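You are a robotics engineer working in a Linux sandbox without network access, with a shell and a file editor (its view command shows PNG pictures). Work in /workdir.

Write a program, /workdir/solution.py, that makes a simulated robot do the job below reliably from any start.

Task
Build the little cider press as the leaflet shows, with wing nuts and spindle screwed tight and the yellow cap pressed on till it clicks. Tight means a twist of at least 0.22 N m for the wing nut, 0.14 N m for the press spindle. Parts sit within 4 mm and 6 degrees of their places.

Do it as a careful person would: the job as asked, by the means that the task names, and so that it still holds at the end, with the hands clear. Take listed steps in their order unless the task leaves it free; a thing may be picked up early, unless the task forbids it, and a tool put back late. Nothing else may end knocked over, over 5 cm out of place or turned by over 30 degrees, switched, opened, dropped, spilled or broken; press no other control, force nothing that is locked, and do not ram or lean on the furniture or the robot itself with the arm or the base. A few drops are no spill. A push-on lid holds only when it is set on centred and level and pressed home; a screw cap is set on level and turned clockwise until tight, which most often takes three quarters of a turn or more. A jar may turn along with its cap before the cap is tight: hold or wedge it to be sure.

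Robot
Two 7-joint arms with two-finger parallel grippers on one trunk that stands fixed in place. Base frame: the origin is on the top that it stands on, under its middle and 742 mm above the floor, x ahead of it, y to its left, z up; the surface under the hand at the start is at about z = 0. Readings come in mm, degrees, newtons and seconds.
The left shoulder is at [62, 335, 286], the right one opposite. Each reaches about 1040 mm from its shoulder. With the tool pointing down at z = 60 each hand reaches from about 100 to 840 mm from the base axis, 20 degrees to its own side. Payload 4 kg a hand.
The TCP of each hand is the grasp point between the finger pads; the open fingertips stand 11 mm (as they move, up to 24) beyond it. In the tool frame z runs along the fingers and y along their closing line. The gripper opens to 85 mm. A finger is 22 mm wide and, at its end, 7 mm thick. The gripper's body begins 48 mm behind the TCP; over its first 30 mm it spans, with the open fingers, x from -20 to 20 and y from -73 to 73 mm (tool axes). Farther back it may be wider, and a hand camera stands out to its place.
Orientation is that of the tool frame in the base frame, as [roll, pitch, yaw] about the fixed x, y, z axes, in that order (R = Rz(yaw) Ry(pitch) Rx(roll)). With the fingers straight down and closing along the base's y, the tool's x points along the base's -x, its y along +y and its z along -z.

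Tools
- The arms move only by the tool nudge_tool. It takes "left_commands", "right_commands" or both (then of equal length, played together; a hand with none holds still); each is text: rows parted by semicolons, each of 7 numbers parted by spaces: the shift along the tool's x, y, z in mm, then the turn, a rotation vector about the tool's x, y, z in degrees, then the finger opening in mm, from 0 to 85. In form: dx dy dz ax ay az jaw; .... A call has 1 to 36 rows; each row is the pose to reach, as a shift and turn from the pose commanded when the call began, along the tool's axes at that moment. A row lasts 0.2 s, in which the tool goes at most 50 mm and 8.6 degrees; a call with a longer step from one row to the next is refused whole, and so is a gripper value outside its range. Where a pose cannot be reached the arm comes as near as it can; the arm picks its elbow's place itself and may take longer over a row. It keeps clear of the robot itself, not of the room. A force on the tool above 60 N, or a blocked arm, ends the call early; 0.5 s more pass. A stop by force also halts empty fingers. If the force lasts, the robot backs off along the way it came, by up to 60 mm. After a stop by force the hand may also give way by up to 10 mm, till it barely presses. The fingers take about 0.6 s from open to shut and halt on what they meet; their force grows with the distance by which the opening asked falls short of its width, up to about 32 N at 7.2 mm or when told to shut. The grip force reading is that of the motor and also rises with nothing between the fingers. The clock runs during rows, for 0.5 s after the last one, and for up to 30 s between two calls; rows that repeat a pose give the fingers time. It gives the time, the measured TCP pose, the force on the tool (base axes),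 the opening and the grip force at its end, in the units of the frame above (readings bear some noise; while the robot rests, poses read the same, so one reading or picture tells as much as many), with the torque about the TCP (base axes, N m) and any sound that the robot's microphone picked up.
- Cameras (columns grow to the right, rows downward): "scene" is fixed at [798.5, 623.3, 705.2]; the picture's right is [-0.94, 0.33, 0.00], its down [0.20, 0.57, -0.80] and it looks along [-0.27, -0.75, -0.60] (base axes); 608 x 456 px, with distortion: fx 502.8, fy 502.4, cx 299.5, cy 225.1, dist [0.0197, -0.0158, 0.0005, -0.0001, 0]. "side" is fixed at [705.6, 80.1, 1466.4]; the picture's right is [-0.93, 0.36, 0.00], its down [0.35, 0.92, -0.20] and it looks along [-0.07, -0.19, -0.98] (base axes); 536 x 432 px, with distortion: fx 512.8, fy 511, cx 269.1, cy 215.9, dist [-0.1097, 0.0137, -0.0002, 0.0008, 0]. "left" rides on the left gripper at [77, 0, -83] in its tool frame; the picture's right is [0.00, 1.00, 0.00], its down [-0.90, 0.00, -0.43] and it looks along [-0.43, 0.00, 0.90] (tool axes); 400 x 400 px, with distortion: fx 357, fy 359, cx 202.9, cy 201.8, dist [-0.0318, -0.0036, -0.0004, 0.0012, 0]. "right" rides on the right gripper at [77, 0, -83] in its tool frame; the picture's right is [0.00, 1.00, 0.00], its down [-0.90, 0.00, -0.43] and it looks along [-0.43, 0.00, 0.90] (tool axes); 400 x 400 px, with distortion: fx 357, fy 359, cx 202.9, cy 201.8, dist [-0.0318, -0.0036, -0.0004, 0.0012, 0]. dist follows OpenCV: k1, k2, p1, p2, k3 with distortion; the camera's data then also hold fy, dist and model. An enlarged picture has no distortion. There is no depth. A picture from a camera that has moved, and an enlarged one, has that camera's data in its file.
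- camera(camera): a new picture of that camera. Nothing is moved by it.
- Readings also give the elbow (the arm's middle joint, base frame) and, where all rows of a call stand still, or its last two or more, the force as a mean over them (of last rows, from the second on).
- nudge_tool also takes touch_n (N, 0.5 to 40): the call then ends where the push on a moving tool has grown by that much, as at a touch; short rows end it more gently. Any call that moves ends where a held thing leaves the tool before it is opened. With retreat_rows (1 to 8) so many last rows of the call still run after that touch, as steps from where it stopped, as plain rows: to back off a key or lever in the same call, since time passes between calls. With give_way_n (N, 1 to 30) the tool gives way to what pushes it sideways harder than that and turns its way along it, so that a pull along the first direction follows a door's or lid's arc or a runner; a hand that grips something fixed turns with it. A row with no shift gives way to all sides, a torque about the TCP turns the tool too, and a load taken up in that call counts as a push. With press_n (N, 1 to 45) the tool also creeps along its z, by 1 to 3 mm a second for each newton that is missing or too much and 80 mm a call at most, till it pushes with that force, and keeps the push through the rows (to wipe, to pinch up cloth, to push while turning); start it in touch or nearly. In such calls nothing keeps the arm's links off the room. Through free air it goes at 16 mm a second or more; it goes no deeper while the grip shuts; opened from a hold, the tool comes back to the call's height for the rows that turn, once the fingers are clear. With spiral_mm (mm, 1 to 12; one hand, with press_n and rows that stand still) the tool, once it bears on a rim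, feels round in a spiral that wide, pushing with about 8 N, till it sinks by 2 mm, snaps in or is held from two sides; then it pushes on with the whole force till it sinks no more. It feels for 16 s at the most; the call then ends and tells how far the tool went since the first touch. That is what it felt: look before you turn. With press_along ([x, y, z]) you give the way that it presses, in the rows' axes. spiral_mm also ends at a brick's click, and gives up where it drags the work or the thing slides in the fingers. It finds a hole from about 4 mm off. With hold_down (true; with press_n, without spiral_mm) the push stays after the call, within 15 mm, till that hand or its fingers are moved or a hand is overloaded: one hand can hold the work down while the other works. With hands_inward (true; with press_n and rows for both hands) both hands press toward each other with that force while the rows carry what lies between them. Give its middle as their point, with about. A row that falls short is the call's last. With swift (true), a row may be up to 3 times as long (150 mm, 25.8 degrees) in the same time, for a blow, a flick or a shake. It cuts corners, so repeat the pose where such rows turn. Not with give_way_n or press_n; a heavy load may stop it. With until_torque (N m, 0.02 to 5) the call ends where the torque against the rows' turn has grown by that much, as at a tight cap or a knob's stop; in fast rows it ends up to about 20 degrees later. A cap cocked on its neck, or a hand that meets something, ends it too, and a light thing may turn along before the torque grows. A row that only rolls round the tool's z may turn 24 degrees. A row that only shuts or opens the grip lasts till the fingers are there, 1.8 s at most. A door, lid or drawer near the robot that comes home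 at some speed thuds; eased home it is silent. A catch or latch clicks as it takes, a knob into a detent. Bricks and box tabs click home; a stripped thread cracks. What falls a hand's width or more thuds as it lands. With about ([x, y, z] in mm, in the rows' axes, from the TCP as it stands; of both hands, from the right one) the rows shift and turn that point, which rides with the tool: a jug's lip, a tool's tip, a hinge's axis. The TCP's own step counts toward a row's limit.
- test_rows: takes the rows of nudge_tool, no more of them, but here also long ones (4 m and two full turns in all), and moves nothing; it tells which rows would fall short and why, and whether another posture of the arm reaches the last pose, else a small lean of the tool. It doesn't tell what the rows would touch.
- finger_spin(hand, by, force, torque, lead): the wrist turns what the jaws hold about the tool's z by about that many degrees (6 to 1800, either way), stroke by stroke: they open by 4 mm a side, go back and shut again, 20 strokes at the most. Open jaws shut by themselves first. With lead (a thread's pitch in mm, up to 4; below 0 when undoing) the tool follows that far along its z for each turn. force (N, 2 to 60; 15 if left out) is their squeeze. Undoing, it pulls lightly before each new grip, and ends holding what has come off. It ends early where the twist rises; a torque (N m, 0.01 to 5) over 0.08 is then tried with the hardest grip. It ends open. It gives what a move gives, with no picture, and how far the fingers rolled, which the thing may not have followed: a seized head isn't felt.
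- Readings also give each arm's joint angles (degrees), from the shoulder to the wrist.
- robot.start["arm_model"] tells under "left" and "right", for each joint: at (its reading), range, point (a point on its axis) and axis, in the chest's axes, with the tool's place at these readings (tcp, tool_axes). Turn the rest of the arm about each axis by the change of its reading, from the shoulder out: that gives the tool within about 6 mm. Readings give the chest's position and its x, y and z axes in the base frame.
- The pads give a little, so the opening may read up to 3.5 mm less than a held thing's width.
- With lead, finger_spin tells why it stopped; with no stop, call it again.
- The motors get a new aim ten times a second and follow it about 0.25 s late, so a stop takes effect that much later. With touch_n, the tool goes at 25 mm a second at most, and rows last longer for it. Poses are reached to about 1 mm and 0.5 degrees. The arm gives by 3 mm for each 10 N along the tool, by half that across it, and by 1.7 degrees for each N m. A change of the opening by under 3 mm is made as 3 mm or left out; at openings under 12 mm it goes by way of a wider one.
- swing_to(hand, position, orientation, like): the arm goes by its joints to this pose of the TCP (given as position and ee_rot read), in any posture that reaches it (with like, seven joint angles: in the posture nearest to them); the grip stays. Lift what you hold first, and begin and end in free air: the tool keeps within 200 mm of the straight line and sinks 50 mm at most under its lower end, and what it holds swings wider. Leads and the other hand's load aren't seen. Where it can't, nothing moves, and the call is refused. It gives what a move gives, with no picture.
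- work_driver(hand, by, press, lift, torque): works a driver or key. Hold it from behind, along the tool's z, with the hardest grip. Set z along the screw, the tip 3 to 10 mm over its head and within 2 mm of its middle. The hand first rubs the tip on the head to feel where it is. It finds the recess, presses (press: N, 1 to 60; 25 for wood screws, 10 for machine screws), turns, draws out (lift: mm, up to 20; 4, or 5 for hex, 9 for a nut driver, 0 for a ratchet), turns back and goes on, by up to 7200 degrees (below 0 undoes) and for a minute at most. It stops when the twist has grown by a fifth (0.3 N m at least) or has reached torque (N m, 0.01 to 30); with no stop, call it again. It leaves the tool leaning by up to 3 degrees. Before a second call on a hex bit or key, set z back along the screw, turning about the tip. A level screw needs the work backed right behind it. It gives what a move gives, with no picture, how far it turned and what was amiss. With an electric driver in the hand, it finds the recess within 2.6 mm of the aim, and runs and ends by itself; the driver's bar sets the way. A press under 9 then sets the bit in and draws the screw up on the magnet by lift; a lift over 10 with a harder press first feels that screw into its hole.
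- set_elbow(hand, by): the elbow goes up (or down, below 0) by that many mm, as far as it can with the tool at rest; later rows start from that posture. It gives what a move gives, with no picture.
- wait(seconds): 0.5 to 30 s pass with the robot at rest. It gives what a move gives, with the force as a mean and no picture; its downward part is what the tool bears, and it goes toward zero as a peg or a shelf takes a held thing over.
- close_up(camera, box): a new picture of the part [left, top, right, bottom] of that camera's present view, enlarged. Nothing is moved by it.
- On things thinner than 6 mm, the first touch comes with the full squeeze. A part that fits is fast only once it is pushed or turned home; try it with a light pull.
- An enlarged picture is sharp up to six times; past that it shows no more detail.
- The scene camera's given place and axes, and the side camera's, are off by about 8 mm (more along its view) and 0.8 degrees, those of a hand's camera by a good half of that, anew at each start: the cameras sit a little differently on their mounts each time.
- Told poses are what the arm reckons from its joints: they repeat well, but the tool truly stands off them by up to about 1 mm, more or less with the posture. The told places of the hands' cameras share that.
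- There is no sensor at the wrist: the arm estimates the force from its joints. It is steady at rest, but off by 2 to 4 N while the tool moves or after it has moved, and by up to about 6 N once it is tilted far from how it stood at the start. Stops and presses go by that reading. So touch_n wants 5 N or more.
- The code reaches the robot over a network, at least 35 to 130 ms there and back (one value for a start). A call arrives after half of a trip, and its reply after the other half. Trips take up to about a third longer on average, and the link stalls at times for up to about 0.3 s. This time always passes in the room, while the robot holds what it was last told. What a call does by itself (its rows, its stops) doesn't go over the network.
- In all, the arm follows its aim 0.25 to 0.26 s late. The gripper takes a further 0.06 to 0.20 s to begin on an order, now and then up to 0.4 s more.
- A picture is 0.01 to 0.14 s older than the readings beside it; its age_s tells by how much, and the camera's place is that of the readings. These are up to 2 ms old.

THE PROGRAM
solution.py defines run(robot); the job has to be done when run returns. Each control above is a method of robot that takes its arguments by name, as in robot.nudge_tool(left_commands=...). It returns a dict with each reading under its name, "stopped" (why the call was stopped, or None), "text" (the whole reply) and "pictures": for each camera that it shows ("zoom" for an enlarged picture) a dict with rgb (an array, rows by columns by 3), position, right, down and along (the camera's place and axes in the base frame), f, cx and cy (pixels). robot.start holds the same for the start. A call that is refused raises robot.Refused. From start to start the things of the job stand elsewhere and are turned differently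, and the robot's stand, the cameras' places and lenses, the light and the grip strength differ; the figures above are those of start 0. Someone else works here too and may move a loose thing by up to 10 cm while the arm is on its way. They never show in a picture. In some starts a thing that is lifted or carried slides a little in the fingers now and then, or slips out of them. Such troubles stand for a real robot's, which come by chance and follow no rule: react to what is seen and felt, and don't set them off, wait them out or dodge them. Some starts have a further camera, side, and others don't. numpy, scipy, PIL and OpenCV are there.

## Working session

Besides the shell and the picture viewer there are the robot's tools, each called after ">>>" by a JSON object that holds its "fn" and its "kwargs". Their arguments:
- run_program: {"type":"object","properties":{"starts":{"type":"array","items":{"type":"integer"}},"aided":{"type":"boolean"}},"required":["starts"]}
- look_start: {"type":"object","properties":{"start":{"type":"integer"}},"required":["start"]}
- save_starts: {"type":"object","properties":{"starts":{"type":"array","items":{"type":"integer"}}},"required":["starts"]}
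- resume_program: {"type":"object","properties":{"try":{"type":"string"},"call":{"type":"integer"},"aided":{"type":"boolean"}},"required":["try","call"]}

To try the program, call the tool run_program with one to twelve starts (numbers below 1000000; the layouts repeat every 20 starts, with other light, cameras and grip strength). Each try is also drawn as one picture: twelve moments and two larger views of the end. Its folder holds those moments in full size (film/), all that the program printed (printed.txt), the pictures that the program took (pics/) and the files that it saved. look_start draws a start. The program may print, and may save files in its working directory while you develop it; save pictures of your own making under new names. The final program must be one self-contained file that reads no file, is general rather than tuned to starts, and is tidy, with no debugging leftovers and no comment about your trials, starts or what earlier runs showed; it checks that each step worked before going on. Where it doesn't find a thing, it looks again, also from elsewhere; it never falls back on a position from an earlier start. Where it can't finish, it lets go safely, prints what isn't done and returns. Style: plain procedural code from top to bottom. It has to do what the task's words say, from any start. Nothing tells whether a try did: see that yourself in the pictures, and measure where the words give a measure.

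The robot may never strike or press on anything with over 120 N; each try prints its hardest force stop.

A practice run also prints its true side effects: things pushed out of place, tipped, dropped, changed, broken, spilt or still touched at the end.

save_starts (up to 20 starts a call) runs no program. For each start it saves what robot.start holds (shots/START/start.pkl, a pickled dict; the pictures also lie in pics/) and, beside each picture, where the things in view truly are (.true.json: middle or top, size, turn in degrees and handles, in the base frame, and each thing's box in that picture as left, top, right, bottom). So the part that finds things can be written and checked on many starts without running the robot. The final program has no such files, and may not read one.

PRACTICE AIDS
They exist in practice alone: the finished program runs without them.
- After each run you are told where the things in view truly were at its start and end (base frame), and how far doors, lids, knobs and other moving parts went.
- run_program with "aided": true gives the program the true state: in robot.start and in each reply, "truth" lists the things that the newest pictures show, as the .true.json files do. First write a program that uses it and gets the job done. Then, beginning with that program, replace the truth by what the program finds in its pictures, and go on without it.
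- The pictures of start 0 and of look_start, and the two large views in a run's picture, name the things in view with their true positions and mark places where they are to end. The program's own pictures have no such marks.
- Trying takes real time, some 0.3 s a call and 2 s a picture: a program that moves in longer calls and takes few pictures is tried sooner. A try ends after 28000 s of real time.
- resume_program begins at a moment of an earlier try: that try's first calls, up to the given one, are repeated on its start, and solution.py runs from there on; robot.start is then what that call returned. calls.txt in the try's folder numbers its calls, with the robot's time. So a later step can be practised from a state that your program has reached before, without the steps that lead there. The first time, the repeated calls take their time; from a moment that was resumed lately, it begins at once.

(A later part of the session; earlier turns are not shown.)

```bash
cd /workdir; cat src/10_head.py src/20_shapes.py
```

```text
"""Builds the little cider press in the leaflet's order.

Poses are 4 x 4 matrices in the base frame, in mm. Parts are found by matching the edges of their
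shapes in the hand cameras' pictures; those cameras are first calibrated on the press's own floor.
The press's frame has x through the posts and y pointing away from the robot.
"""
import functools

import cv2
import numpy as np
from scipy.optimize import least_squares
from scipy.spatial import ConvexHull
from scipy.spatial.distance import cdist
from scipy.spatial.transform import Rotation

inv = np.linalg.inv
norm = np.linalg.norm

HANDS = ("left", "right")
SHOULDER = {"left": np.array([62.0, 335.0, 286.0]), "right": np.array([62.0, -335.0, 286.0])}
PARK = {"left": (440.0, 490.0, 335.0), "right": (440.0, -490.0, 335.0)}
UPPER_ARM, FOREARM, HAND_LENGTH, REACH = 421.0, 314.0, 310.0, 722.0
BARRED = 1000

# Heights above the table, and radii about the press's axis.
BOARD, FLOOR, SHOULDERS, BEAM_TOP, POST_TOP, TALLEST_PART = 12.0, 58.0, 170.0, 190.0, 204.0, 117.0
STAVE_RADIUS, POST_RADIUS, HOOP_RADIUS = 60.0, 108.0, 65.0

# The parts in the leaflet's order: how many there are, the height of the underside when it is home, how far
# above that the part first meets the press (mouth), and how far down it must be before it is let go (rest).
PARTS = {name: dict(zip(("count", "home", "mouth", "rest"), values)) for name, values in {
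    "stave": (10, 38, 20, 16),
    "hoop": (1, 123.3, 20, 15),
    "plate": (1, FLOOR, 89, 4),
    "block": (1, 72, 44, 4),
    "beam": (1, SHOULDERS, 34, 4),
    "nut": (2, BEAM_TOP, 14, 11.5),
    "spindle": (1, 134.5, 55.5, 14),
    "handle": (1, 206, 24, 4),
    "cap": (1, 220.2, 10, 6),
}.items()}

# Where the fingers can pinch a part, the best way first: the yaw across the pinch, the width, the opening to come
# with, the fingertips' height, and the faces that the pads meet (half their length, 0 if round; bottom; top).
PINCHES = {name: [dict(zip(("yaw", "width", "opening", "hold", "length", "low", "high"), way)) for way in ways] for name, ways in {
    "stave": [(90, 30, 46, 93, 6, 0, 105), (0, 12, 28, 93, 15, 0, 105)],
    "hoop": [(0, 15, 40, 11, 8, 0, 23)],
    "plate": [(0, 16, 44, 36, 0, 12, 54)],
    "block": [(0, 40, 64, 34, 34, 0, 53), (90, 68, 84, 34, 20, 0, 53)],
    "beam": [(0, 34, 60, 3, 128, 0, 20)],
    "nut": [(0, 20, 44, 2.5, 1, 0, 11), (90, 43, 60, 9, 1.5, 10, 22)],
    "spindle": [(0, 32, 58, 59.5, 0, 55.5, 71.5)],
    "handle": [(0, 24, 50, 2.5, 16, 0, 14)],
    "cap": [(0, 22, 48, 2, 0, 0, 13)],
}.items()}
REVERSIBLE = ("stave", "beam", "handle")

state = {}


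class Trouble(Exception):
    """A step did not work."""


# ---------------------------------------------------------------- poses

def pose(x=0.0, y=0.0, z=0.0, yaw=0.0, pitch=0.0, roll=0.0):
    angles = np.radians([yaw, pitch, roll])
    (cy, cp, cr), (sy, sp, sr) = np.cos(angles), np.sin(angles)
    return np.array([[cy * cp, cy * sp * sr - sy * cr, cy * sp * cr + sy * sr, x],
                     [sy * cp, sy * sp * sr + cy * cr, sy * sp * cr - cy * sr, y],
                     [-sp, cp * sr, cp * cr, z],
                     [0, 0, 0, 1]])


def twist(six):
    """The pose given by a shift and a rotation vector in degrees."""
    matrix = np.eye(4)
    matrix[:3, :3] = cv2.Rodrigues(np.radians(six[3:]))[0]
    matrix[:3, 3] = six[:3]
    return matrix


def six_of(matrix):
    return np.r_[matrix[:3, 3], Rotation.from_matrix(matrix[:3, :3]).as_rotvec(degrees=True)]


def angle_between(a, b):
    return np.degrees(np.arccos(np.clip(a @ b / (norm(a) * norm(b) + 1e-9), -1, 1)))


def yaw_of(matrix):
    return np.degrees(np.arctan2(-matrix[0, 1], matrix[1, 1]))


def tilt_of(matrix):
    return np.degrees(np.arccos(np.clip(matrix[2, 2], -1, 1)))


def wrapped(angle, period=360.0):
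    return (angle + period / 2) % period - period / 2


def moved(matrix, points):
    return points @ matrix[:3, :3].T + matrix[:3, 3]


def raised(matrix, height):
    return pose(z=height) @ matrix


def gap(a, b):
    """The level distance between two poses."""
    return norm(a[:2, 3] - b[:2, 3])


def downward(x, y, z, yaw):
    """A tool pose with the fingers straight down and the camera on the side that yaw points to."""
    return pose(x, y, z, yaw, roll=180)


def heading(tool):
    return wrapped(yaw_of(tool) + 180)
# ---------------------------------------------------------------- shapes
# A shape has convex solids, and marks: edges drawn on faces that look up. Its origin is the middle
# of its underside. An edge point is a row of its place, its direction and its two faces' normals.
# A list of things holds pairs of shape and pose.

def line(a, b, spacing=3.0):
    a, b = np.array(a, float), np.array(b, float)
    count = max(1, round(norm(b - a) / spacing))
    return np.array([[*a + (b - a) * (k + 0.5) / count, *(b - a) / norm(b - a), 0, 0, 1, 0, 0, 0] for k in range(count)])


def outline(corners, spacing=3.0):
    return np.vstack([line(a, b, spacing) for a, b in zip(corners, np.roll(corners, -1, axis=0))])


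def circle(radius, z, x=0.0, sides=None, start=0.0):
    sides = sides or int(np.clip(2 * radius, 24, 72))
    angles = np.radians(start + 360 * np.arange(sides) / sides)
    radius = radius * (1 + 3.3 / sides ** 2) if sides > 12 else radius
    return np.c_[x + radius * np.cos(angles), radius * np.sin(angles), np.full(sides, z)]


def oblong(length, width, z, x=0.0, y=0.0):
    return np.array([[x + a * length / 2, y + b * width / 2, z] for a, b in ((1, 1), (-1, 1), (-1, -1), (1, -1))])


def solid(corners, spacing=3.0):
    corners = np.array(corners, float)
    hull = ConvexHull(corners)
    rows = []
    for face, neighbours in enumerate(hull.neighbors):
        for k, other in enumerate(neighbours):
            first, second = hull.equations[[face, other], :3]
            if other > face and first @ second < 0.99999:
                a, b = corners[np.delete(hull.simplices[face], k)]
                rows += [[*row[:6], *first, *second] for row in line(a, b, spacing)]
    return {"planes": np.unique(hull.equations.round(5), axis=0), "edges": np.array(rows), "corners": corners}


def box(length, width, low, high, x=0.0, y=0.0, spacing=3.0):
    return solid(np.r_[oblong(length, width, low, x, y), oblong(length, width, high, x, y)], spacing)


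def turned(*profile, x=0.0, spacing=3.0, sides=None):
    """A round solid from pairs of radius and height."""
    sides = sides or int(np.clip(2 * profile[0][0], 24, 72))
    return solid(np.vstack([circle(radius, z, x, sides) for radius, z in profile]), spacing)


def shape(solids, marks=(), period=0):
    """period is the turn after which it looks the same, 0 for a round thing."""
    edges = np.vstack([*marks] + [part["edges"] for part in solids])
    points = np.vstack([edges[:, :3]] + [part["corners"] for part in solids])
    middle = (points.min(axis=0) + points.max(axis=0)) / 2
    points = points[np.unique(np.floor(points / 2.5), axis=0, return_index=True)[1]]
    return {"solids": solids, "edges": edges, "points": points, "period": period,
            "height": 2 * middle[2], "middle": middle, "radius": norm(points - middle, axis=1).max()}


def wing(side):
    return solid([[side * x, y, z] for x, z in ((9, 1), (20, 8), (22, 22), (16, 22), (9, 11)) for y in (-1.7, 1.7)], 2)


def decagon(apothem):
    return outline(circle(apothem / np.cos(np.pi / 10), FLOOR - 0.3, sides=10, start=18), 8)


STRIPES = [outline(oblong(80, 2.45, FLOOR, y=15 * k), 8) for k in range(-2, 3)]
SHAPES = {
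    "stripes": shape([], STRIPES, 180),
    "sockets": shape([], STRIPES + [decagon(53.5), decagon(70), outline(circle(88.5, 51), 8)], 180),
    "base": shape([box(268, 196, BOARD, 27, spacing=8), turned((88, 27), (88, 51), spacing=12, sides=24),
                   turned((72, 51), (72, FLOOR), spacing=12, sides=20)]
                  + [turned(*profile, x=x, spacing=6, sides=12) for x in (-POST_RADIUS, POST_RADIUS)
                     for profile in (((8, 27), (8, SHOULDERS)), ((5, SHOULDERS), (5, POST_TOP)))]),
    "table": shape([box(3000, 3000, -50, 0, spacing=3000), box(860, 320, -50, BOARD, y=50, spacing=3000)]),
    "leaflet's space": shape([solid(np.r_[oblong(640, 300, 0, y=-280), oblong(640, 215, 285, y=-322)], 40)],
                             [line((-320, -130 - 0.3 * z, z), (320, -130 - 0.3 * z, z), 30) for z in range(45, 286, 60)]
                             + [line((-320, y, 285), (320, y, 285), 40) for y in range(-415, -215, 40)]),
    "stave": shape([solid(np.vstack([oblong(30, width, z) for width, z in ((8, 0), (12, 2), (12, 103), (8, 105))]), 4)],
                   period=180),
    "stave's stand": shape([box(44, 36, 0, 15, spacing=8)]),
    "hoop": shape([turned((75, 0), (71.5, 23), spacing=6)], [outline(circle(57.8, 23), 6)]),
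    "hoop's wall": shape([solid(moved(pose(yaw=yaw), np.r_[oblong(14, 34, 0, 65), oblong(14, 34, 23, 65)]), 9)
                          for yaw in range(0, 360, 30)]),
    "plate": shape([turned((52, 0), (52, 12), spacing=5), turned((8, 12), (8, 54), (5, 58))]),
    "block": shape([box(68, 40, 0, 53.5, spacing=5), turned((15, 53.5), (15, 55.5))], period=180),
    "beam": shape([box(256, 34, 0, 20, spacing=6)],
                  [outline(circle(r, 20, x)) for r, x in ((5.35, -POST_RADIUS), (6.75, 0), (5.35, POST_RADIUS))], 180),
    "nut": shape([turned((10, 0), (10, 11)), wing(1), wing(-1)], [outline(circle(5.3, 11))], 180),
    "spindle": shape([turned((6, 0), (6, 55.5)), turned((15.9, 55.5), (15.9, 71.5)), box(11.8, 11.8, 71.5, 85.7, spacing=2),
                      turned((4, 85.7), (4, 94.2), (2.8, 95.4))], period=90),
    "spindle's stand": shape([turned((18, 0), (18, 40), spacing=8)]),
    "handle": shape([box(32, 24, 0, 14, spacing=2.5), box(59, 13, 1, 12, 45.5, spacing=6), box(59, 13, 1, 12, -45.5, spacing=6)],
                    [outline(oblong(13.4, 13.4, 14), 2.5)], 180),
    "cap": shape([turned((11, 0), (11, 13), (6.3, 16.3), (3, 17))]),
}


def body_of(name):
    """The shape that a part has as an obstacle."""
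    return SHAPES.get(name + "'s wall", SHAPES[name])


def middle_of(name, place):
    return moved(place, SHAPES[name]["middle"])


def lowest(name, place):
    return moved(place, SHAPES[name]["points"])[:, 2].min()


def fingertips(width):
    """How far the fingertips stand beyond the TCP at this opening."""
    return -32.6 + np.sqrt(57.0 ** 2 - (width / 2 - 5.6) ** 2)


def finger_shape(width):
    """What the fingers and their links may hide from the camera, in the tool frame."""
    tip, solids = fingertips(width), []
    for side in (-1, 1):
        solids.append(box(24, 10, tip - 40, tip + 1, y=side * (width / 2 + 4.2), spacing=99))
        solids.append(solid(np.r_[oblong(28, 16, tip - 20, y=side * (width / 2 + 8)),
                                  oblong(44, 80, tip - 50, y=side * (width / 2 + 38)),
                                  oblong(44, 80, tip - 90, y=side * (width / 2 + 38))], 99))
    return shape(solids)


@functools.cache
def hand_shape(width, opening):
    """The room that the hand, its camera and the wrist take while the fingers go from a width to an opening."""
    tip, travel_each = fingertips(width), (opening - width) / 2 - 2
    middle = width / 2 + 2 + travel_each / 2
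    solids = [box(168, 90, -200, -75, 16, spacing=15), turned((52, -370), (52, -200), spacing=25, sides=12)]
    for side in (-1, 1):
        solids.append(box(22, 7.5 + travel_each, tip - 20, tip, y=side * (middle + 3.75), spacing=4))
        solids.append(solid(np.r_[oblong(22, 14 + travel_each, tip - 20, y=side * (middle + 7)),
                                  oblong(40, 40, -48, y=side * max(30, opening / 2 + 12)),
                                  oblong(40, 73, -78, y=side * 36.5)], 9))
    return shape(solids)


def distance_from(thing, points):
    """About the least distance of points in its own frame from a thing; below 0 if one lies inside."""
    points = points[norm(points - thing["middle"], axis=1) < thing["radius"] + 15]
    return min((points @ part["planes"][:, :3].T + part["planes"][:, 3]).max(axis=1).min(initial=15) for part in thing["solids"])


def clearance(thing, place, things):
    """About the least distance between a thing and others, up to 15 mm."""
    least = 15.0
    for other, at in things:
        relative = inv(at) @ place
        if norm(moved(relative, thing["middle"]) - other["middle"]) < thing["radius"] + other["radius"] + 15:
            least = min(least, distance_from(other, moved(relative, thing["points"])),
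                        distance_from(thing, moved(inv(relative), other["points"])))
    return least


def hidden(points, eye, things):
    """Which points the things hide from the eye."""
    result = np.zeros(len(points), bool)
    rays = (points - eye) / norm(points - eye, axis=1, keepdims=True)
    for thing, place in things:
        centre = moved(place, thing["middle"]) - eye
        near = ~result & (centre @ centre - (rays @ centre) ** 2 < thing["radius"] ** 2)
        local, source = moved(inv(place), points[near]), moved(inv(place), eye)
        for part in thing["solids"] if near.any() else ():
            normals, offsets = part["planes"][:, :3], part["planes"][:, 3] + 0.3
            start, end = local @ normals.T + offsets, normals @ source + offsets
            cross = start / (start - end + 1e-9)
            enter = np.where(start > 0, np.where(end > 0, 2, cross), 0).max(axis=1)
            leave = np.where((end > 0) & (start <= 0), cross, 1).min(axis=1)
            result[near] |= enter < leave
    return result


def is_sharp(edges):
    return np.sum(edges[:, 6:9] * edges[:, 9:], axis=1) < 0.9


def visible_edges(thing, place, view, others=()):
    """The edge points of a thing, in its own frame, that show in the view."""
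    edges = thing["edges"]
    to_eye = moved(inv(place), view["pose"][:3, 3]) - edges[:, :3]
    first, second = (np.sum(edges[:, k:k + 3] * to_eye, axis=1) > 0 for k in (6, 9))
    edges = edges[(first != second) | (first & is_sharp(edges))]
    points = moved(place, edges[:, :3])
    shown = in_picture(view, project(view, points))
    edges, points = edges[shown], points[shown]
    return edges[~hidden(points, view["pose"][:3, 3], [(thing, place), *view["fingers"], *others])]


def top_edges(thing, place):
    """Two sets of the edge points that show from above, running across each other, with their directions' angles."""
    edges, up = thing["edges"], place[2, :3]
    first, second = edges[:, 6:9] @ up, edges[:, 9:] @ up
    shown = np.where(is_sharp(edges), np.maximum(first, second) > 0.5, (first > 0) != (second > 0))
    edges = edges[shown & (np.abs(edges[:, 3:6] @ up) < 0.8)]
    edges = edges[~hidden(edges[:, :3] + 0.5 * up, 1e5 * up, [(thing, np.eye(4))])]
    along = edges[:, 3:6] @ place[:2, :3].T
    angles = np.arctan2(along[:, 1], along[:, 0])
    lengthwise = np.cos(2 * angles - np.angle(np.exp(2j * angles).sum())) > 0
    rows = np.c_[moved(place, edges[:, :3]), np.degrees(angles)]
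    return [group[np.linspace(0, len(group) - 1, min(len(group), 32)).astype(int)] for group in (rows[lengthwise], rows[~lengthwise])]
```

```bash
cd /workdir; cat src/30_vision.py
```

```text
# ---------------------------------------------------------------- pictures

def project(view, points):
    local = (points - view["pose"][:3, 3]) @ view["pose"][:3, :3]
    return view["f"] * local[..., :2] / np.maximum(local[..., 2:], 1) + view["centre"]


def in_picture(view, pixels):
    return np.all((pixels > 3) & (pixels < np.array(view["image"].shape[1::-1]) - 4), axis=-1)


def sample(image, pixels):
    pixels = pixels.astype(np.float32)
    return cv2.remap(image, pixels[..., 0], pixels[..., 1], cv2.INTER_LINEAR, borderMode=cv2.BORDER_REPLICATE)


def make_view(picture):
    camera = np.eye(4)
    camera[:3, :3] = Rotation.from_matrix(np.array([picture["right"], picture["down"], picture["along"]]).T).as_matrix()
    camera[:3, 3] = picture["position"]
    image = 60 * np.log(cv2.GaussianBlur(picture["rgb"].astype(np.float32), (0, 0), 0.8) + 40)
    return {"pose": camera, "f": picture["f"], "centre": np.array([picture["cx"], picture["cy"]]),
            "rgb": picture["rgb"], "image": image, "fingers": [], "slant": 1.1}


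def edge_field(image, blur):
    """Two channels per pixel, the cosine and sine of twice the edge's normal angle; 0 where there is no edge."""
    gx, gy = (cv2.Sobel(image, -1, dx, 1 - dx, scale=0.125) for dx in (1, 0))
    energy = np.sum(gx * gx + gy * gy, axis=2)
    field = np.dstack([np.sum(gx * gx - gy * gy, axis=2), np.sum(2 * gx * gy, axis=2)])
    nearby = cv2.GaussianBlur(energy, (0, 0), 2.5)
    return cv2.GaussianBlur(field / (0.5 * energy + 0.5 * nearby + 3.0)[..., None], (0, 0), blur)


def picture_edges(view, place, edges):
    """Pixels and unit normals of edge points; place may be a stack of poses."""
    turn = np.swapaxes(place[..., :3, :3], -1, -2)
    points = edges[:, :3] @ turn + place[..., None, :3, 3]
    pixels = project(view, points)
    along = project(view, points + 0.1 * edges[:, 3:6] @ turn) - pixels
    return pixels, along[..., ::-1] * [-1, 1] / (norm(along, axis=-1, keepdims=True) + 1e-9)


def agreement(view, places, edges, blur=0.8):
    """How well edges lie on the picture's edges at each of the places: near 1 if they do, near 0 if not."""
    if len(edges) == 0:
        return np.zeros((len(places), 1))
    if ("field", blur) not in view:
        view["field", blur] = edge_field(view["image"], blur)
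    pixels, normals = picture_edges(view, places, edges)
    field, nx, ny = sample(view["field", blur], pixels), normals[..., 0], normals[..., 1]
    return (field[..., 0] * (nx * nx - ny * ny) + field[..., 1] * 2 * nx * ny) * in_picture(view, pixels)


def match_quality(views, thing, place, others=()):
    """How well the views show a thing at a place, weighted to the direction in which they show it worst."""
    merit, weight = 0.0, 1e-6
    for view in views:
        edges = visible_edges(thing, place, view, others)
        values, normals = agreement(view, place[None], edges)[0], picture_edges(view, place, edges)[1]
        if len(edges):
            shares = (normals @ circle(1, 0, sides=12)[:6, :2].T) ** 2
            merit += 0.4 * values.sum() + 0.6 * len(edges) * np.min(values @ shares / (shares.sum(axis=0) + 1))
        weight += max(len(edges), 0.4 * len(visible_edges(thing, place, view)) if others else 0)
    return merit / max(weight, 25)


def edge_matches(view, thing, place, reach, others=()):
    """For each visible edge point, the nearest strong picture edge within reach mm."""
    edges = visible_edges(thing, place, view, others)
    if len(edges) == 0:
        return np.zeros((0, 3)), np.zeros((0, 2)), np.zeros((0, 2)), np.zeros(0)
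    pixels, normals = picture_edges(view, place, edges)
    scale = view["f"] / norm(moved(place, edges[:, :3]) - view["pose"][:3, 3], axis=1)
    span = max(2.0, reach * scale.mean())
    steps = np.arange(-np.ceil(span) - 1, np.ceil(span) + 1.01, 0.5)
    grid = pixels[:, None] + normals[:, None] * steps[:, None]
    profile = np.mean([sample(view["image"], grid + k * (normals[:, ::-1] * [1, -1])[:, None]) for k in range(-2, 3)], axis=0)
    slope = norm(profile[:, 2:] - profile[:, :-2], axis=2)
    before, here, after, steps = slope[:, :-2], slope[:, 1:-1], slope[:, 2:], steps[2:-2]
    merit = np.sqrt(here) * (here >= np.maximum(before, after)) * np.exp(-(steps / span) ** 2)
    best = np.arange(len(edges)), merit.argmax(axis=1)
    offset = steps[best[1]] + 0.25 * (after[best] - before[best]) / (2 * here[best] - before[best] - after[best] + 1e-6)
    good = (merit[best] > 0) & (here[best] > 1.0)
    weight = np.minimum(here[best] / 4, 1) / scale
    return edges[good, :3], (pixels + normals * offset[:, None])[good], normals[good], weight[good]


def misfit(view, place, matches):
    """About the distances in mm between edge points and the picture edges matched to them."""
    points, pixels, normals, weight = matches
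    return np.sum((project(view, moved(place, points)) - pixels) * normals, axis=1) * weight


def fit(views, thing, place, freedom, reaches=(2.5, 1.5, 1.0, 0.7), others=(), pivot=None):
    """Refines a pose. freedom is how far it may be off along and about the axes of the pivot, a pose that by default
    is level and at the thing's middle. A solid thing may also look a little larger or smaller than its shape."""
    pivot = pose(*moved(place, thing["middle"])) if pivot is None else pivot
    rest, change = inv(pivot) @ place, np.zeros(7)

    def placed(values, swell=0.012 * bool(thing["solids"])):
        size = np.diag([1 + swell * values[6]] * 3 + [1])
        size[:3, 3] = -swell * values[6] * thing["middle"]
        return pivot @ twist(values[:6] * freedom) @ rest @ size

    for reach in reaches:
        matches = [edge_matches(view, thing, placed(change), reach, others) for view in views]
        for _ in range(4):
            errors = np.array([np.concatenate([misfit(view, trial, found) for view, found in zip(views, matches)])
                               for trial in map(placed, change + np.r_[np.zeros((1, 7)), 0.001 * np.eye(7)])])
            slopes = (errors[1:] - errors[0]) / 0.001
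            weights = 1 / (1 + (errors[0] / (0.25 * reach)) ** 2) / 0.6 ** 2
            change -= np.linalg.solve(slopes * weights @ slopes.T + np.eye(7), slopes * weights @ errors[0] + change)
    return placed(change, 0), match_quality(views, thing, placed(change), others)


def best_fit(views, thing, starts, freedom, **options):
    return max((fit(views, thing, start, freedom, **options) for start in starts), key=lambda found: found[1])


def level_field(views, grid):
    """How clearly the views show an edge at each point of a level grid, for 12 directions; up to about 200."""
    total, count = np.zeros(grid.shape[:2] + (2,), np.float32), np.full(grid.shape[:2], 0.4, np.float32)
    for view in views:
        pixels, eye = project(view, grid), view["pose"][:3, 3]
        shown = in_picture(view, pixels) & (norm(grid[..., :2] - eye[:2], axis=2) < view["slant"] * (eye[2] - grid[..., 2]))
        if shown.any():
            cell = norm(grid[0, 1] - grid[0, 0]) * view["f"] / norm(grid[shown].mean(axis=0) - eye)
            behind = hidden(grid[::4, ::4].reshape(-1, 3), eye, view["fingers"]).reshape(grid[::4, ::4].shape[:2])
            shown &= ~np.kron(behind, np.ones((4, 4), bool))[:grid.shape[0], :grid.shape[1]]
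            image = cv2.GaussianBlur(view["image"], (0, 0), 0.4 * cell) if cell > 1.5 else view["image"]
            total += edge_field(sample(image, pixels), 0.7) * shown[..., None]
            count += shown
    return np.moveaxis(total @ circle(-200, 0, sides=12)[:, :2].T.astype(np.float32), 2, 0) / count


def sweep(views, thing, turns, area, spans, step, rise=0.0, most=1):
    """The poses at which a thing's outlines from above show best. turns lists pairs of a pose about the area's
    origin and yaws to add to it; each is tried within the spans along the area's x and y, and up to rise higher."""
    layer = step * (2 if rise else 1)
    outlines = [top_edges(thing, base) for base, _ in turns]
    points = np.vstack([group for groups in outlines for group in groups])
    margin, low = int(norm(points[:, :2], axis=1).max() / step) + 2, points[:, 2].min()
    levels, rows, columns = int(rise / layer) + 1, 2 * int(spans[1] / step) + 1, 2 * int(spans[0] / step) + 1
    xs, ys = (step * (np.arange(cells + 2 * margin) - cells // 2 - margin) for cells in (columns, rows))
    needed = np.unique(np.unique(np.round((points[:, 2] - low) / layer)).astype(int)[:, None] + np.arange(levels))
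    volume = np.zeros((needed[-1] + 1, 12, len(ys), len(xs)), np.int16)
    for k in needed:
        volume[k] = level_field(views, moved(area, np.dstack(np.broadcast_arrays(xs[None], ys[:, None], low + k * layer))))
    best, choice, tried = np.full((levels, rows, columns), -999, np.float32), np.zeros((levels, rows, columns), int), []
    for (base, yaws), groups in zip(turns, outlines):
        for yaw in yaws if all(map(len, groups)) else ():
            means = []
            for group in groups:
                cells = np.c_[moved(pose(yaw=yaw), group[:, :3])[:, :2] / step + margin, (group[:, 2] - low) / layer,
                              (group[:, 3] + yaw) / 15]
                total = np.zeros(best.shape, np.int16)
                for column, row, k, direction in np.round(cells).astype(int).tolist():
                    total += volume[k:k + levels, direction % 12, row:row + rows, column:column + columns]
                means.append(total / np.float32(len(group) + 2))
            score = 3 * np.minimum(*means) + means[0] + means[1]
            choice[score > best] = len(tried)
            np.maximum(best, score, out=best)
            tried.append(pose(yaw=yaw) @ base)
    found, heights, best = [], best.argmax(axis=0), best.max(axis=0)
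    for _ in range(most if tried else 0):
        row, column = np.unravel_index(best.argmax(), best.shape)
        level = heights[row, column]
        found.append(area @ pose(xs[column + margin], ys[row + margin], level * layer) @ tried[choice[level, row, column]])
        cv2.circle(best, (int(column), int(row)), int(min(max(9, 0.25 * thing["radius"]), spans[0] / 3) / step), -999, -1)
    return found


def angle_step(reach, step):
    return np.clip(np.degrees(1.5 * step / reach), 1, 15)


def upright_turns(thing, z, step):
    return [(pose(z=z), np.arange(0, thing["period"] or 1, angle_step(np.abs(thing["points"][:, :2]).max(), step)))]


def any_turns(name, z, step):
    """All the ways in which a part may be turned, with its lowest point at height z."""
    thing, turns = SHAPES[name], []
    upended = pose(pitch=90 * (name in ("beam", "handle"))) @ pose(*-thing["middle"])
    girth = np.abs(moved(upended, thing["points"])[:, :2]).max()
    spins = np.linspace(0, thing["period"], 2 * int(thing["period"] / angle_step(girth, step) / 3) or 1, endpoint=False)
    pitch = 90 / round(90 / max(2.5, angle_step(thing["radius"], step)))
    for tilt in np.arange(0, 90.1 if name in REVERSIBLE else 180.1, pitch):
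        yaws = np.linspace(0, 360, int(360 * np.sin(np.radians(tilt)) / pitch) + 1, endpoint=False)
        for spin in spins:
            base = pose(pitch=tilt) @ pose(yaw=spin) @ upended
            turns.append((raised(base, z - lowest(name, base)), yaws))
    return turns
```

```bash
cd /workdir; cat src/40_motion.py src/50_find.py
```

```text
# ---------------------------------------------------------------- moving

def note(reply):
    """Keeps the readings of a reply."""
    for hand in HANDS:
        if hand + "_position" in reply:
            roll, pitch, yaw = reply[hand + "_ee_rot"]
            state[hand].update(pose=pose(*reply[hand + "_position"], yaw, pitch, roll), width=reply[hand + "_width"],
                               force=np.array(reply.get(hand + "_mean force", reply[hand + "_contact_force"])),
                               torque=np.array(reply[hand + "_ft_torque"]), joints=reply[hand + "_joint angles"])
    return reply


def begin(robot):
    state.clear()
    state.update(robot=robot, top=POST_TOP, built=[], survey=[], found={}, left={}, right={})
    note(robot.start)
    for hand in HANDS:
        arm, lens = state[hand], make_view(robot.start["pictures"][hand])
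        mount = inv(arm["pose"]) @ lens["pose"]
        arm.update({"aim": arm["pose"], "jaw": 85, "load": None, "lens": lens, "mount": mount, "told mount": mount})


def send(hand, poses, jaw=None, **options):
    """Moves the tool through the poses, and keeps track of where it is commanded to be. Gives the reply."""
    arm = state[hand]
    jaws = np.broadcast_to(arm["jaw"] if jaw is None else jaw, len(poses))
    rows = [[*six_of(inv(arm["aim"]) @ step), opening] for step, opening in zip(poses, jaws)]
    text = "; ".join(" ".join(f"{value:.3f}" for value in row) for row in rows)
    reply = note(state["robot"].nudge_tool(**{hand + "_commands": text}, **options))
    aim, way = poses[-1], poses[-1][:3, 3] - arm["aim"][:3, 3]
    if reply["stopped"] and "touch_n" in options:
        aim = pose(*way * (way @ (arm["pose"] - aim)[:3, 3]) / (way @ way)) @ aim
    elif reply["stopped"] or np.abs(six_of(inv(aim) @ arm["pose"])[3:]).max() > 4:
        aim = arm["pose"]
    arm.update(aim=aim, jaw=jaws[-1])
    return reply


def between(start, end, step=45.0):
    """Poses along the straight way, the last of them the end."""
    change = six_of(inv(start) @ end)
    count = int(max(norm(change[:3]) / step, norm(change[3:]) / 8)) + 1
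    return [start @ twist(change * (k + 1) / count) for k in range(count)]


def follow(hand, poses, jaw=None):
    """Moves through free air, where the readings also tell how true the kept aim is."""
    arm = state[hand]
    for first in range(0, len(poses), 21):
        reply = send(hand, poses[first:first + 21], jaw)
        error = six_of(inv(arm["aim"]) @ arm["pose"])
        arm["aim"] = arm["aim"] @ twist(error * (1.0 if np.abs(error).max() > 1.5 else 0.3))
        if reply["stopped"]:
            raise Trouble(f"the {hand} hand was stopped: {reply['stopped']}")


def glide(hand, target, jaw=None, step=45.0):
    follow(hand, between(state[hand]["aim"], target, step), jaw)


def lift(hand, height):
    glide(hand, raised(state[hand]["aim"], max(0.0, min(height, headroom(hand, state[hand]["aim"])))), step=25)


def feel(hand, target, force=8):
    """Goes slowly to the target. Tells whether it got there without touching anything."""
    poses = between(state[hand]["aim"], target, 4.5)
    return not any(send(hand, poses[first:first + 36], touch_n=force)["stopped"] for first in range(0, len(poses), 36))


def set_jaw(hand, jaw):
    send(hand, [state[hand]["aim"]] * 2, jaw)


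def wrist_reach(hand, tool):
    """The level distance and the height of the wrist from the shoulder."""
    offset = tool[:3, 3] - HAND_LENGTH * tool[:3, 2] - SHOULDER[hand]
    return norm(offset[:2]), offset[2]


def headroom(hand, tool):
    """How much higher than this pose the tool can go; below 0 if the pose is out of reach."""
    level, height = wrist_reach(hand, tool)
    spare = (ARM_LENGTH - 12) ** 2 - level ** 2
    return np.sqrt(spare) - height if spare > 0 else -999.0


def azimuth(hand, place):
    x, y = place[:2, 3] - SHOULDER[hand][:2]
    return np.degrees(np.arctan2(y, x))


def wrist_turn(hand, tool):
    """About how far the last joint is from its middle at this pose."""
    return wrapped(heading(tool) - azimuth(hand, tool))


def travel(hand, target, jaw=None):
    """Goes up, across above everything on the table, and down to the target."""
    arm = state[hand]
    start = arm["aim"]
    joint = arm["joints"][6] * (1 if hand == "right" else -1)
    first = joint + wrapped(wrist_turn(hand, start) - joint) + azimuth(hand, start)
    last = wrist_turn(hand, target) + azimuth(hand, target)
    leans = [six_of(inv(downward(*end[:3, 3], heading(end))) @ end) for end in (start, target)]
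    count = int(max(gap(start, target) / 35, (abs(last - first) + norm(leans[1] - leans[0])) / 7)) + 1
    way = []
    for share in np.linspace(0, 1, count + 1):
        x, y, z = start[:3, 3] + share * (target[:3, 3] - start[:3, 3])
        tool = downward(x, y, z, first + share * (last - first)) @ twist(leans[0] + share * (leans[1] - leans[0]))
        way.append(raised(tool, max(0.0, min(clear_height(hand, tool) - z, headroom(hand, tool)))))
    poses = [start]
    for tool in way + [target]:
        poses += between(poses[-1], tool)
    follow(hand, poses[1:], jaw)
    if norm(arm["pose"][:3, 3] - target[:3, 3]) > 8:
        raise Trouble(f"the {hand} hand did not get to {target[:3, 3].round()}")


def clear_height(hand, tool):
    """The TCP height at which the hand and its load pass over what may be under them."""
    arm, hang, spread = state[hand], 30.0, 0.0
    if arm["load"]:
        points = moved(tool @ inv(arm["grip"]), SHAPES[arm["load"]]["edges"][:, :3]) - tool[:3, 3]
        hang, spread = max(hang, -points[:, 2].min()), norm(points[:, :2], axis=1).max()
    if "press" not in arm or gap(tool, arm["press"]) < POST_RADIUS + 60 + max(100, spread):
        return state["top"] + 18 + hang
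    return 135 + hang


def park(hand):
    x, y, z = PARK[hand]
    if norm(state[hand]["pose"][:3, 3] - PARK[hand]) > 10:
        lift(hand, 310 - state[hand]["aim"][2, 3])
        travel(hand, downward(x, y, z, azimuth(hand, pose(x, y))), 85)


def use(hand):
    """Gets the other hand out of the way."""
    park(HANDS[1 - HANDS.index(hand)])
    return hand


def strain(hand, tool):
    """A cost that grows towards the limits of the arm, and is very high beyond them."""
    level, height = wrist_reach(hand, tool)
    stretch, turn = np.hypot(level, height), abs(wrist_turn(hand, tool))
    crossing = tool[1, 3] * (1 if hand == "right" else -1)
    beyond = not 265 < stretch < ARM_LENGTH - 14 or level < 150 or turn > 140
    return max(0, stretch - 660, 340 - stretch) / 12 + max(0, turn - 70) / 25 + max(0, crossing - 150) / 40 + 1000 * beyond


def nearest_hand(place):
    return min(HANDS, key=lambda hand: strain(hand, downward(*place[:2, 3], 230, azimuth(hand, place)))
               + norm(place[:2, 3] - SHOULDER[hand][:2]) / 1000)


# ---------------------------------------------------------------- looking

def look(hand, point=None, radius=None):
    """A view from the hand's camera, enlarged to the radius about a point if one is given."""
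    arm = state[hand]
    note(state["robot"].wait(seconds=0.5))
    size = arm["lens"]["rgb"].shape[0]
    corner, side = np.zeros(2), size
    if point is not None:
        view = dict(arm["lens"], pose=arm["pose"] @ arm["mount"])
        side = int(np.clip(2 * arm["lens"]["f"] * radius / norm(point - view["pose"][:3, 3]), size / 6, size))
        corner = np.clip(project(view, point) - side / 2, 0, size - side)
    left, top = corner.astype(int).tolist()
    view = make_view(state["robot"].close_up(camera=hand, box=[left, top, left + side, top + side])["pictures"]["zoom"])
    tool = view["pose"] @ inv(arm["told mount"])
    tool[:3, 3] = arm["pose"][:3, 3]
    view.update(tool=tool, pose=tool @ arm["mount"], fingers=[(finger_shape(arm["width"]), tool)])
    return view


def viewpoint(hand, point, yaw, distance, lean=0.0):
    """The tool pose from which the camera looks at a point; a lean turns the view towards straight down."""
    tool = downward(0, 0, 0, yaw) @ pose(pitch=lean)
    camera = tool @ state[hand]["mount"]
    tool[:3, 3] = point - camera[:3, 3] - distance * camera[:3, 2]
    return tool
# ---------------------------------------------------------------- finding the press

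def redness(rgb):
    red, green, blue = np.moveaxis(rgb.astype(np.float32) + 12, 2, 0)
    return (red > 1.9 * green) & (green < 1.35 * blue)


def press_guesses():
    """Places where the fixed cameras show something like the press's red base, the likeliest first."""
    guesses = []
    for name in ("scene", "side"):
        if name in state["robot"].start["pictures"]:
            picture = state["robot"].camera(camera=name)["pictures"][name]
            lens = np.array([[picture["f"], 0, picture["cx"]], [0, picture.get("fy", picture["f"]), picture["cy"]], [0, 0, 1]])
            view = make_view(dict(picture, rgb=cv2.undistort(picture["rgb"], lens, np.array(picture.get("dist", [0] * 5), float))))
            view["slant"] = 4
            for place in sweep([view], SHAPES["base"], 0, (450, 0), 450, 3, most=4):
                ring = project(view, moved(place, np.vstack([circle(radius, FLOOR) for radius in (25, 45, 78)])))
                red = sample(redness(view["rgb"]).astype(np.float32), ring[None]).mean()
                guesses.append((match_quality([view], SHAPES["base"], place) + 0.5 * red, place))
    guesses = [place for _, place in sorted(guesses, key=lambda guess: -guess[0])]
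    return guesses[:3] + [pose(450, y) for y in (0, -200, 200)]


def sight_press(hand, guess):
    """The press's pose from a look at the guessed place, or None."""
    travel(hand, viewpoint(hand, guess[:3, 3] + [0, 0, FLOOR], azimuth(hand, guess), 370, 15), 85)
    view = look(hand)
    fits = [fit([view], SHAPES["base"], place, (5, 5, 4, 0.5, 0.5, 4), (4, 3, 2))
            for place in sweep([view], SHAPES["base"], 0, guess[:2, 3], 150, 1.5, most=2)]
    place, quality = max(fits, key=lambda found: found[1])
    return pose(*place[:2, 3], 0, yaw_of(place)) if quality > 0.3 else None


def calibrate(hand, press):
    """Fits the camera's mount and the press's pose, as this arm reckons it, to views of the floor's stripes."""
    arm, views = state[hand], []
    floor, middle = press[:3, 3] + [0, 0, FLOOR], azimuth(hand, press)
    for turn, side in ((-90, 1), (-30, -1), (30, 1), (90, -1)):
        travel(hand, downward(*press[:2, 3], 262, middle + turn) @ pose(y=55 * side), 85)
        views.append(look(hand, floor, 75))
    glide(hand, downward(*press[:2, 3], 262, middle + 90))
    for turn in (90, 30, -30, -90):
        glide(hand, downward(*press[:2, 3], 170, middle + turn))
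        views.append(look(hand, floor, 65))
    lift(hand, 90)
    spread = np.array([4, 4, 4, 0.5, 0.5, 0.5, 20, 20, 10])

    def placed(values):
        values = values * spread
        return arm["told mount"] @ twist(values[:6]), press @ pose(values[6], values[7], 0, values[8])

    def errors(values):
        mount, place = placed(values)
        return np.concatenate([misfit(dict(view, pose=view["tool"] @ mount), place, found) / 0.3
                               for view, found in zip(views, matches)] + [values])

    matches = []
    for view in views:
        rough = sweep([view], SHAPES["base"], 0, press[:2, 3], 14, 0.7, yaw_of(press) + np.arange(-3, 3.1, 1))[0]
        matches.append(edge_matches(view, SHAPES["stripes"], fit([view], SHAPES["stripes"], rough, (2, 2, 5, 0.5, 0.5, 1), (1.2, 0.8))[0], 0.6))
    values = np.zeros(9)
    for _ in range(3):
        values = least_squares(errors, values, loss="soft_l1").x
        arm["mount"], arm["press"] = placed(values)
        for view in views:
            view["pose"] = view["tool"] @ arm["mount"]
        matches = [edge_matches(view, SHAPES["stripes"], arm["press"], 0.7) for view in views]
    return match_quality(views, SHAPES["stripes"], arm["press"]) > 0.5


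def find_press():
    for hand in HANDS:
        park(hand)
    for guess in press_guesses():
        first = use(nearest_hand(guess))
        press = sight_press(first, guess)
        if press is not None and calibrate(first, press):
            second = use(HANDS[1 - HANDS.index(first)])
            if calibrate(second, state[first]["press"]) or calibrate(second, state[first]["press"]):
                state["built"].append(("posts", np.eye(4)))
                return
    raise Trouble("the press's base was not found")


# ---------------------------------------------------------------- finding the parts

def standing(hand):
    """What has been built so far, as pairs of shape and pose."""
    return [(SHAPES.get(name + " wall", SHAPES[name]), state[hand]["press"] @ place) for name, place in state["built"]]


def survey(shift=0.0):
    """Looks over the table on both sides of the press, shift mm farther out than usual."""
    press, views = state["left"]["press"], []
    outward = np.sign(press[:2, 1] @ press[:2, 3])
    stations = [press @ pose(along, outward * (60 + shift), BOARD) for along in (-340, -120, 120, 340)]
    for hand in sorted(HANDS, key=lambda hand: norm(state[hand]["pose"][:3, 3] - PARK[hand]) < 10):
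        for station in (station for station in stations if nearest_hand(station) == hand):
            for turn in (-30, 30):
                tool = viewpoint(hand, station[:3, 3], azimuth(hand, station) + turn, 430, 15)
                if strain(hand, tool) < 1000:
                    travel(use(hand), tool, 85)
                    views.append(look(hand))
    state.update(survey=views, found={})


def spot(views, name, centre, span, most):
    """Places on the table where the views show the part, the clearest first."""
    thing, press = SHAPES[name], state["left"]["press"]
    step = 2.5 if name == "beam" else 1.5
    places = [place for place in sweep(views, thing, BOARD, centre, span, step, most=most) if gap(place, press) > 100]
    fits = sorted((fit(views, thing, place, (3, 3, 0.1, 0.1, 0.1, 6 * bool(thing["period"])), (3, 2)) for place in places),
                  key=lambda found: -found[1])
    result = []
    for place, quality in fits:
        if quality > max(0.28, 0.65 * fits[0][1]) and all(gap(place, other) > 20 for other in result):
            result.append(pose(*place[:2, 3], BOARD, yaw_of(place)))
    return result


def places_of(name):
    """Where the last survey shows such parts, less those that have been visited since."""
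    if name not in state["found"]:
        state["found"][name] = spot(state["survey"], name, state["left"]["press"][:2, 3], 540, 80 if name == "stave" else 8)
    return state["found"][name]


def inspect(hand, name, guess):
    """The exact pose of a part from a close look at where it should be, or None."""
    thing = SHAPES[name]
    view = look(hand, moved(guess, thing["middle"]), thing["radius"] + 12)
    yaws = yaw_of(guess) + np.arange(-30, 31, 5) if thing["period"] else [yaw_of(guess)]
    starts = [guess] + sweep([view], thing, guess[2, 3], guess[:2, 3], 14, 0.7, yaws, most=2)
    place, quality = max((fit([view], thing, start, (3, 3, 0.1, 0.1, 0.1, 4 * bool(thing["period"]))) for start in starts),
                         key=lambda found: found[1])
    return pose(*place[:2, 3], guess[2, 3], yaw_of(place)) if quality > 0.45 else None


def search_near(hand, name, place):
    """Looks from two sides for a part that is no longer at its place."""
    views = []
    for turn in (-35, 35):
        travel(hand, viewpoint(hand, place[:3, 3], azimuth(hand, place) + turn, 380, 18), 85)
        views.append(look(hand))
    return spot(views, name, place[:2, 3], 150, 30 if name == "stave" else 6)
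```

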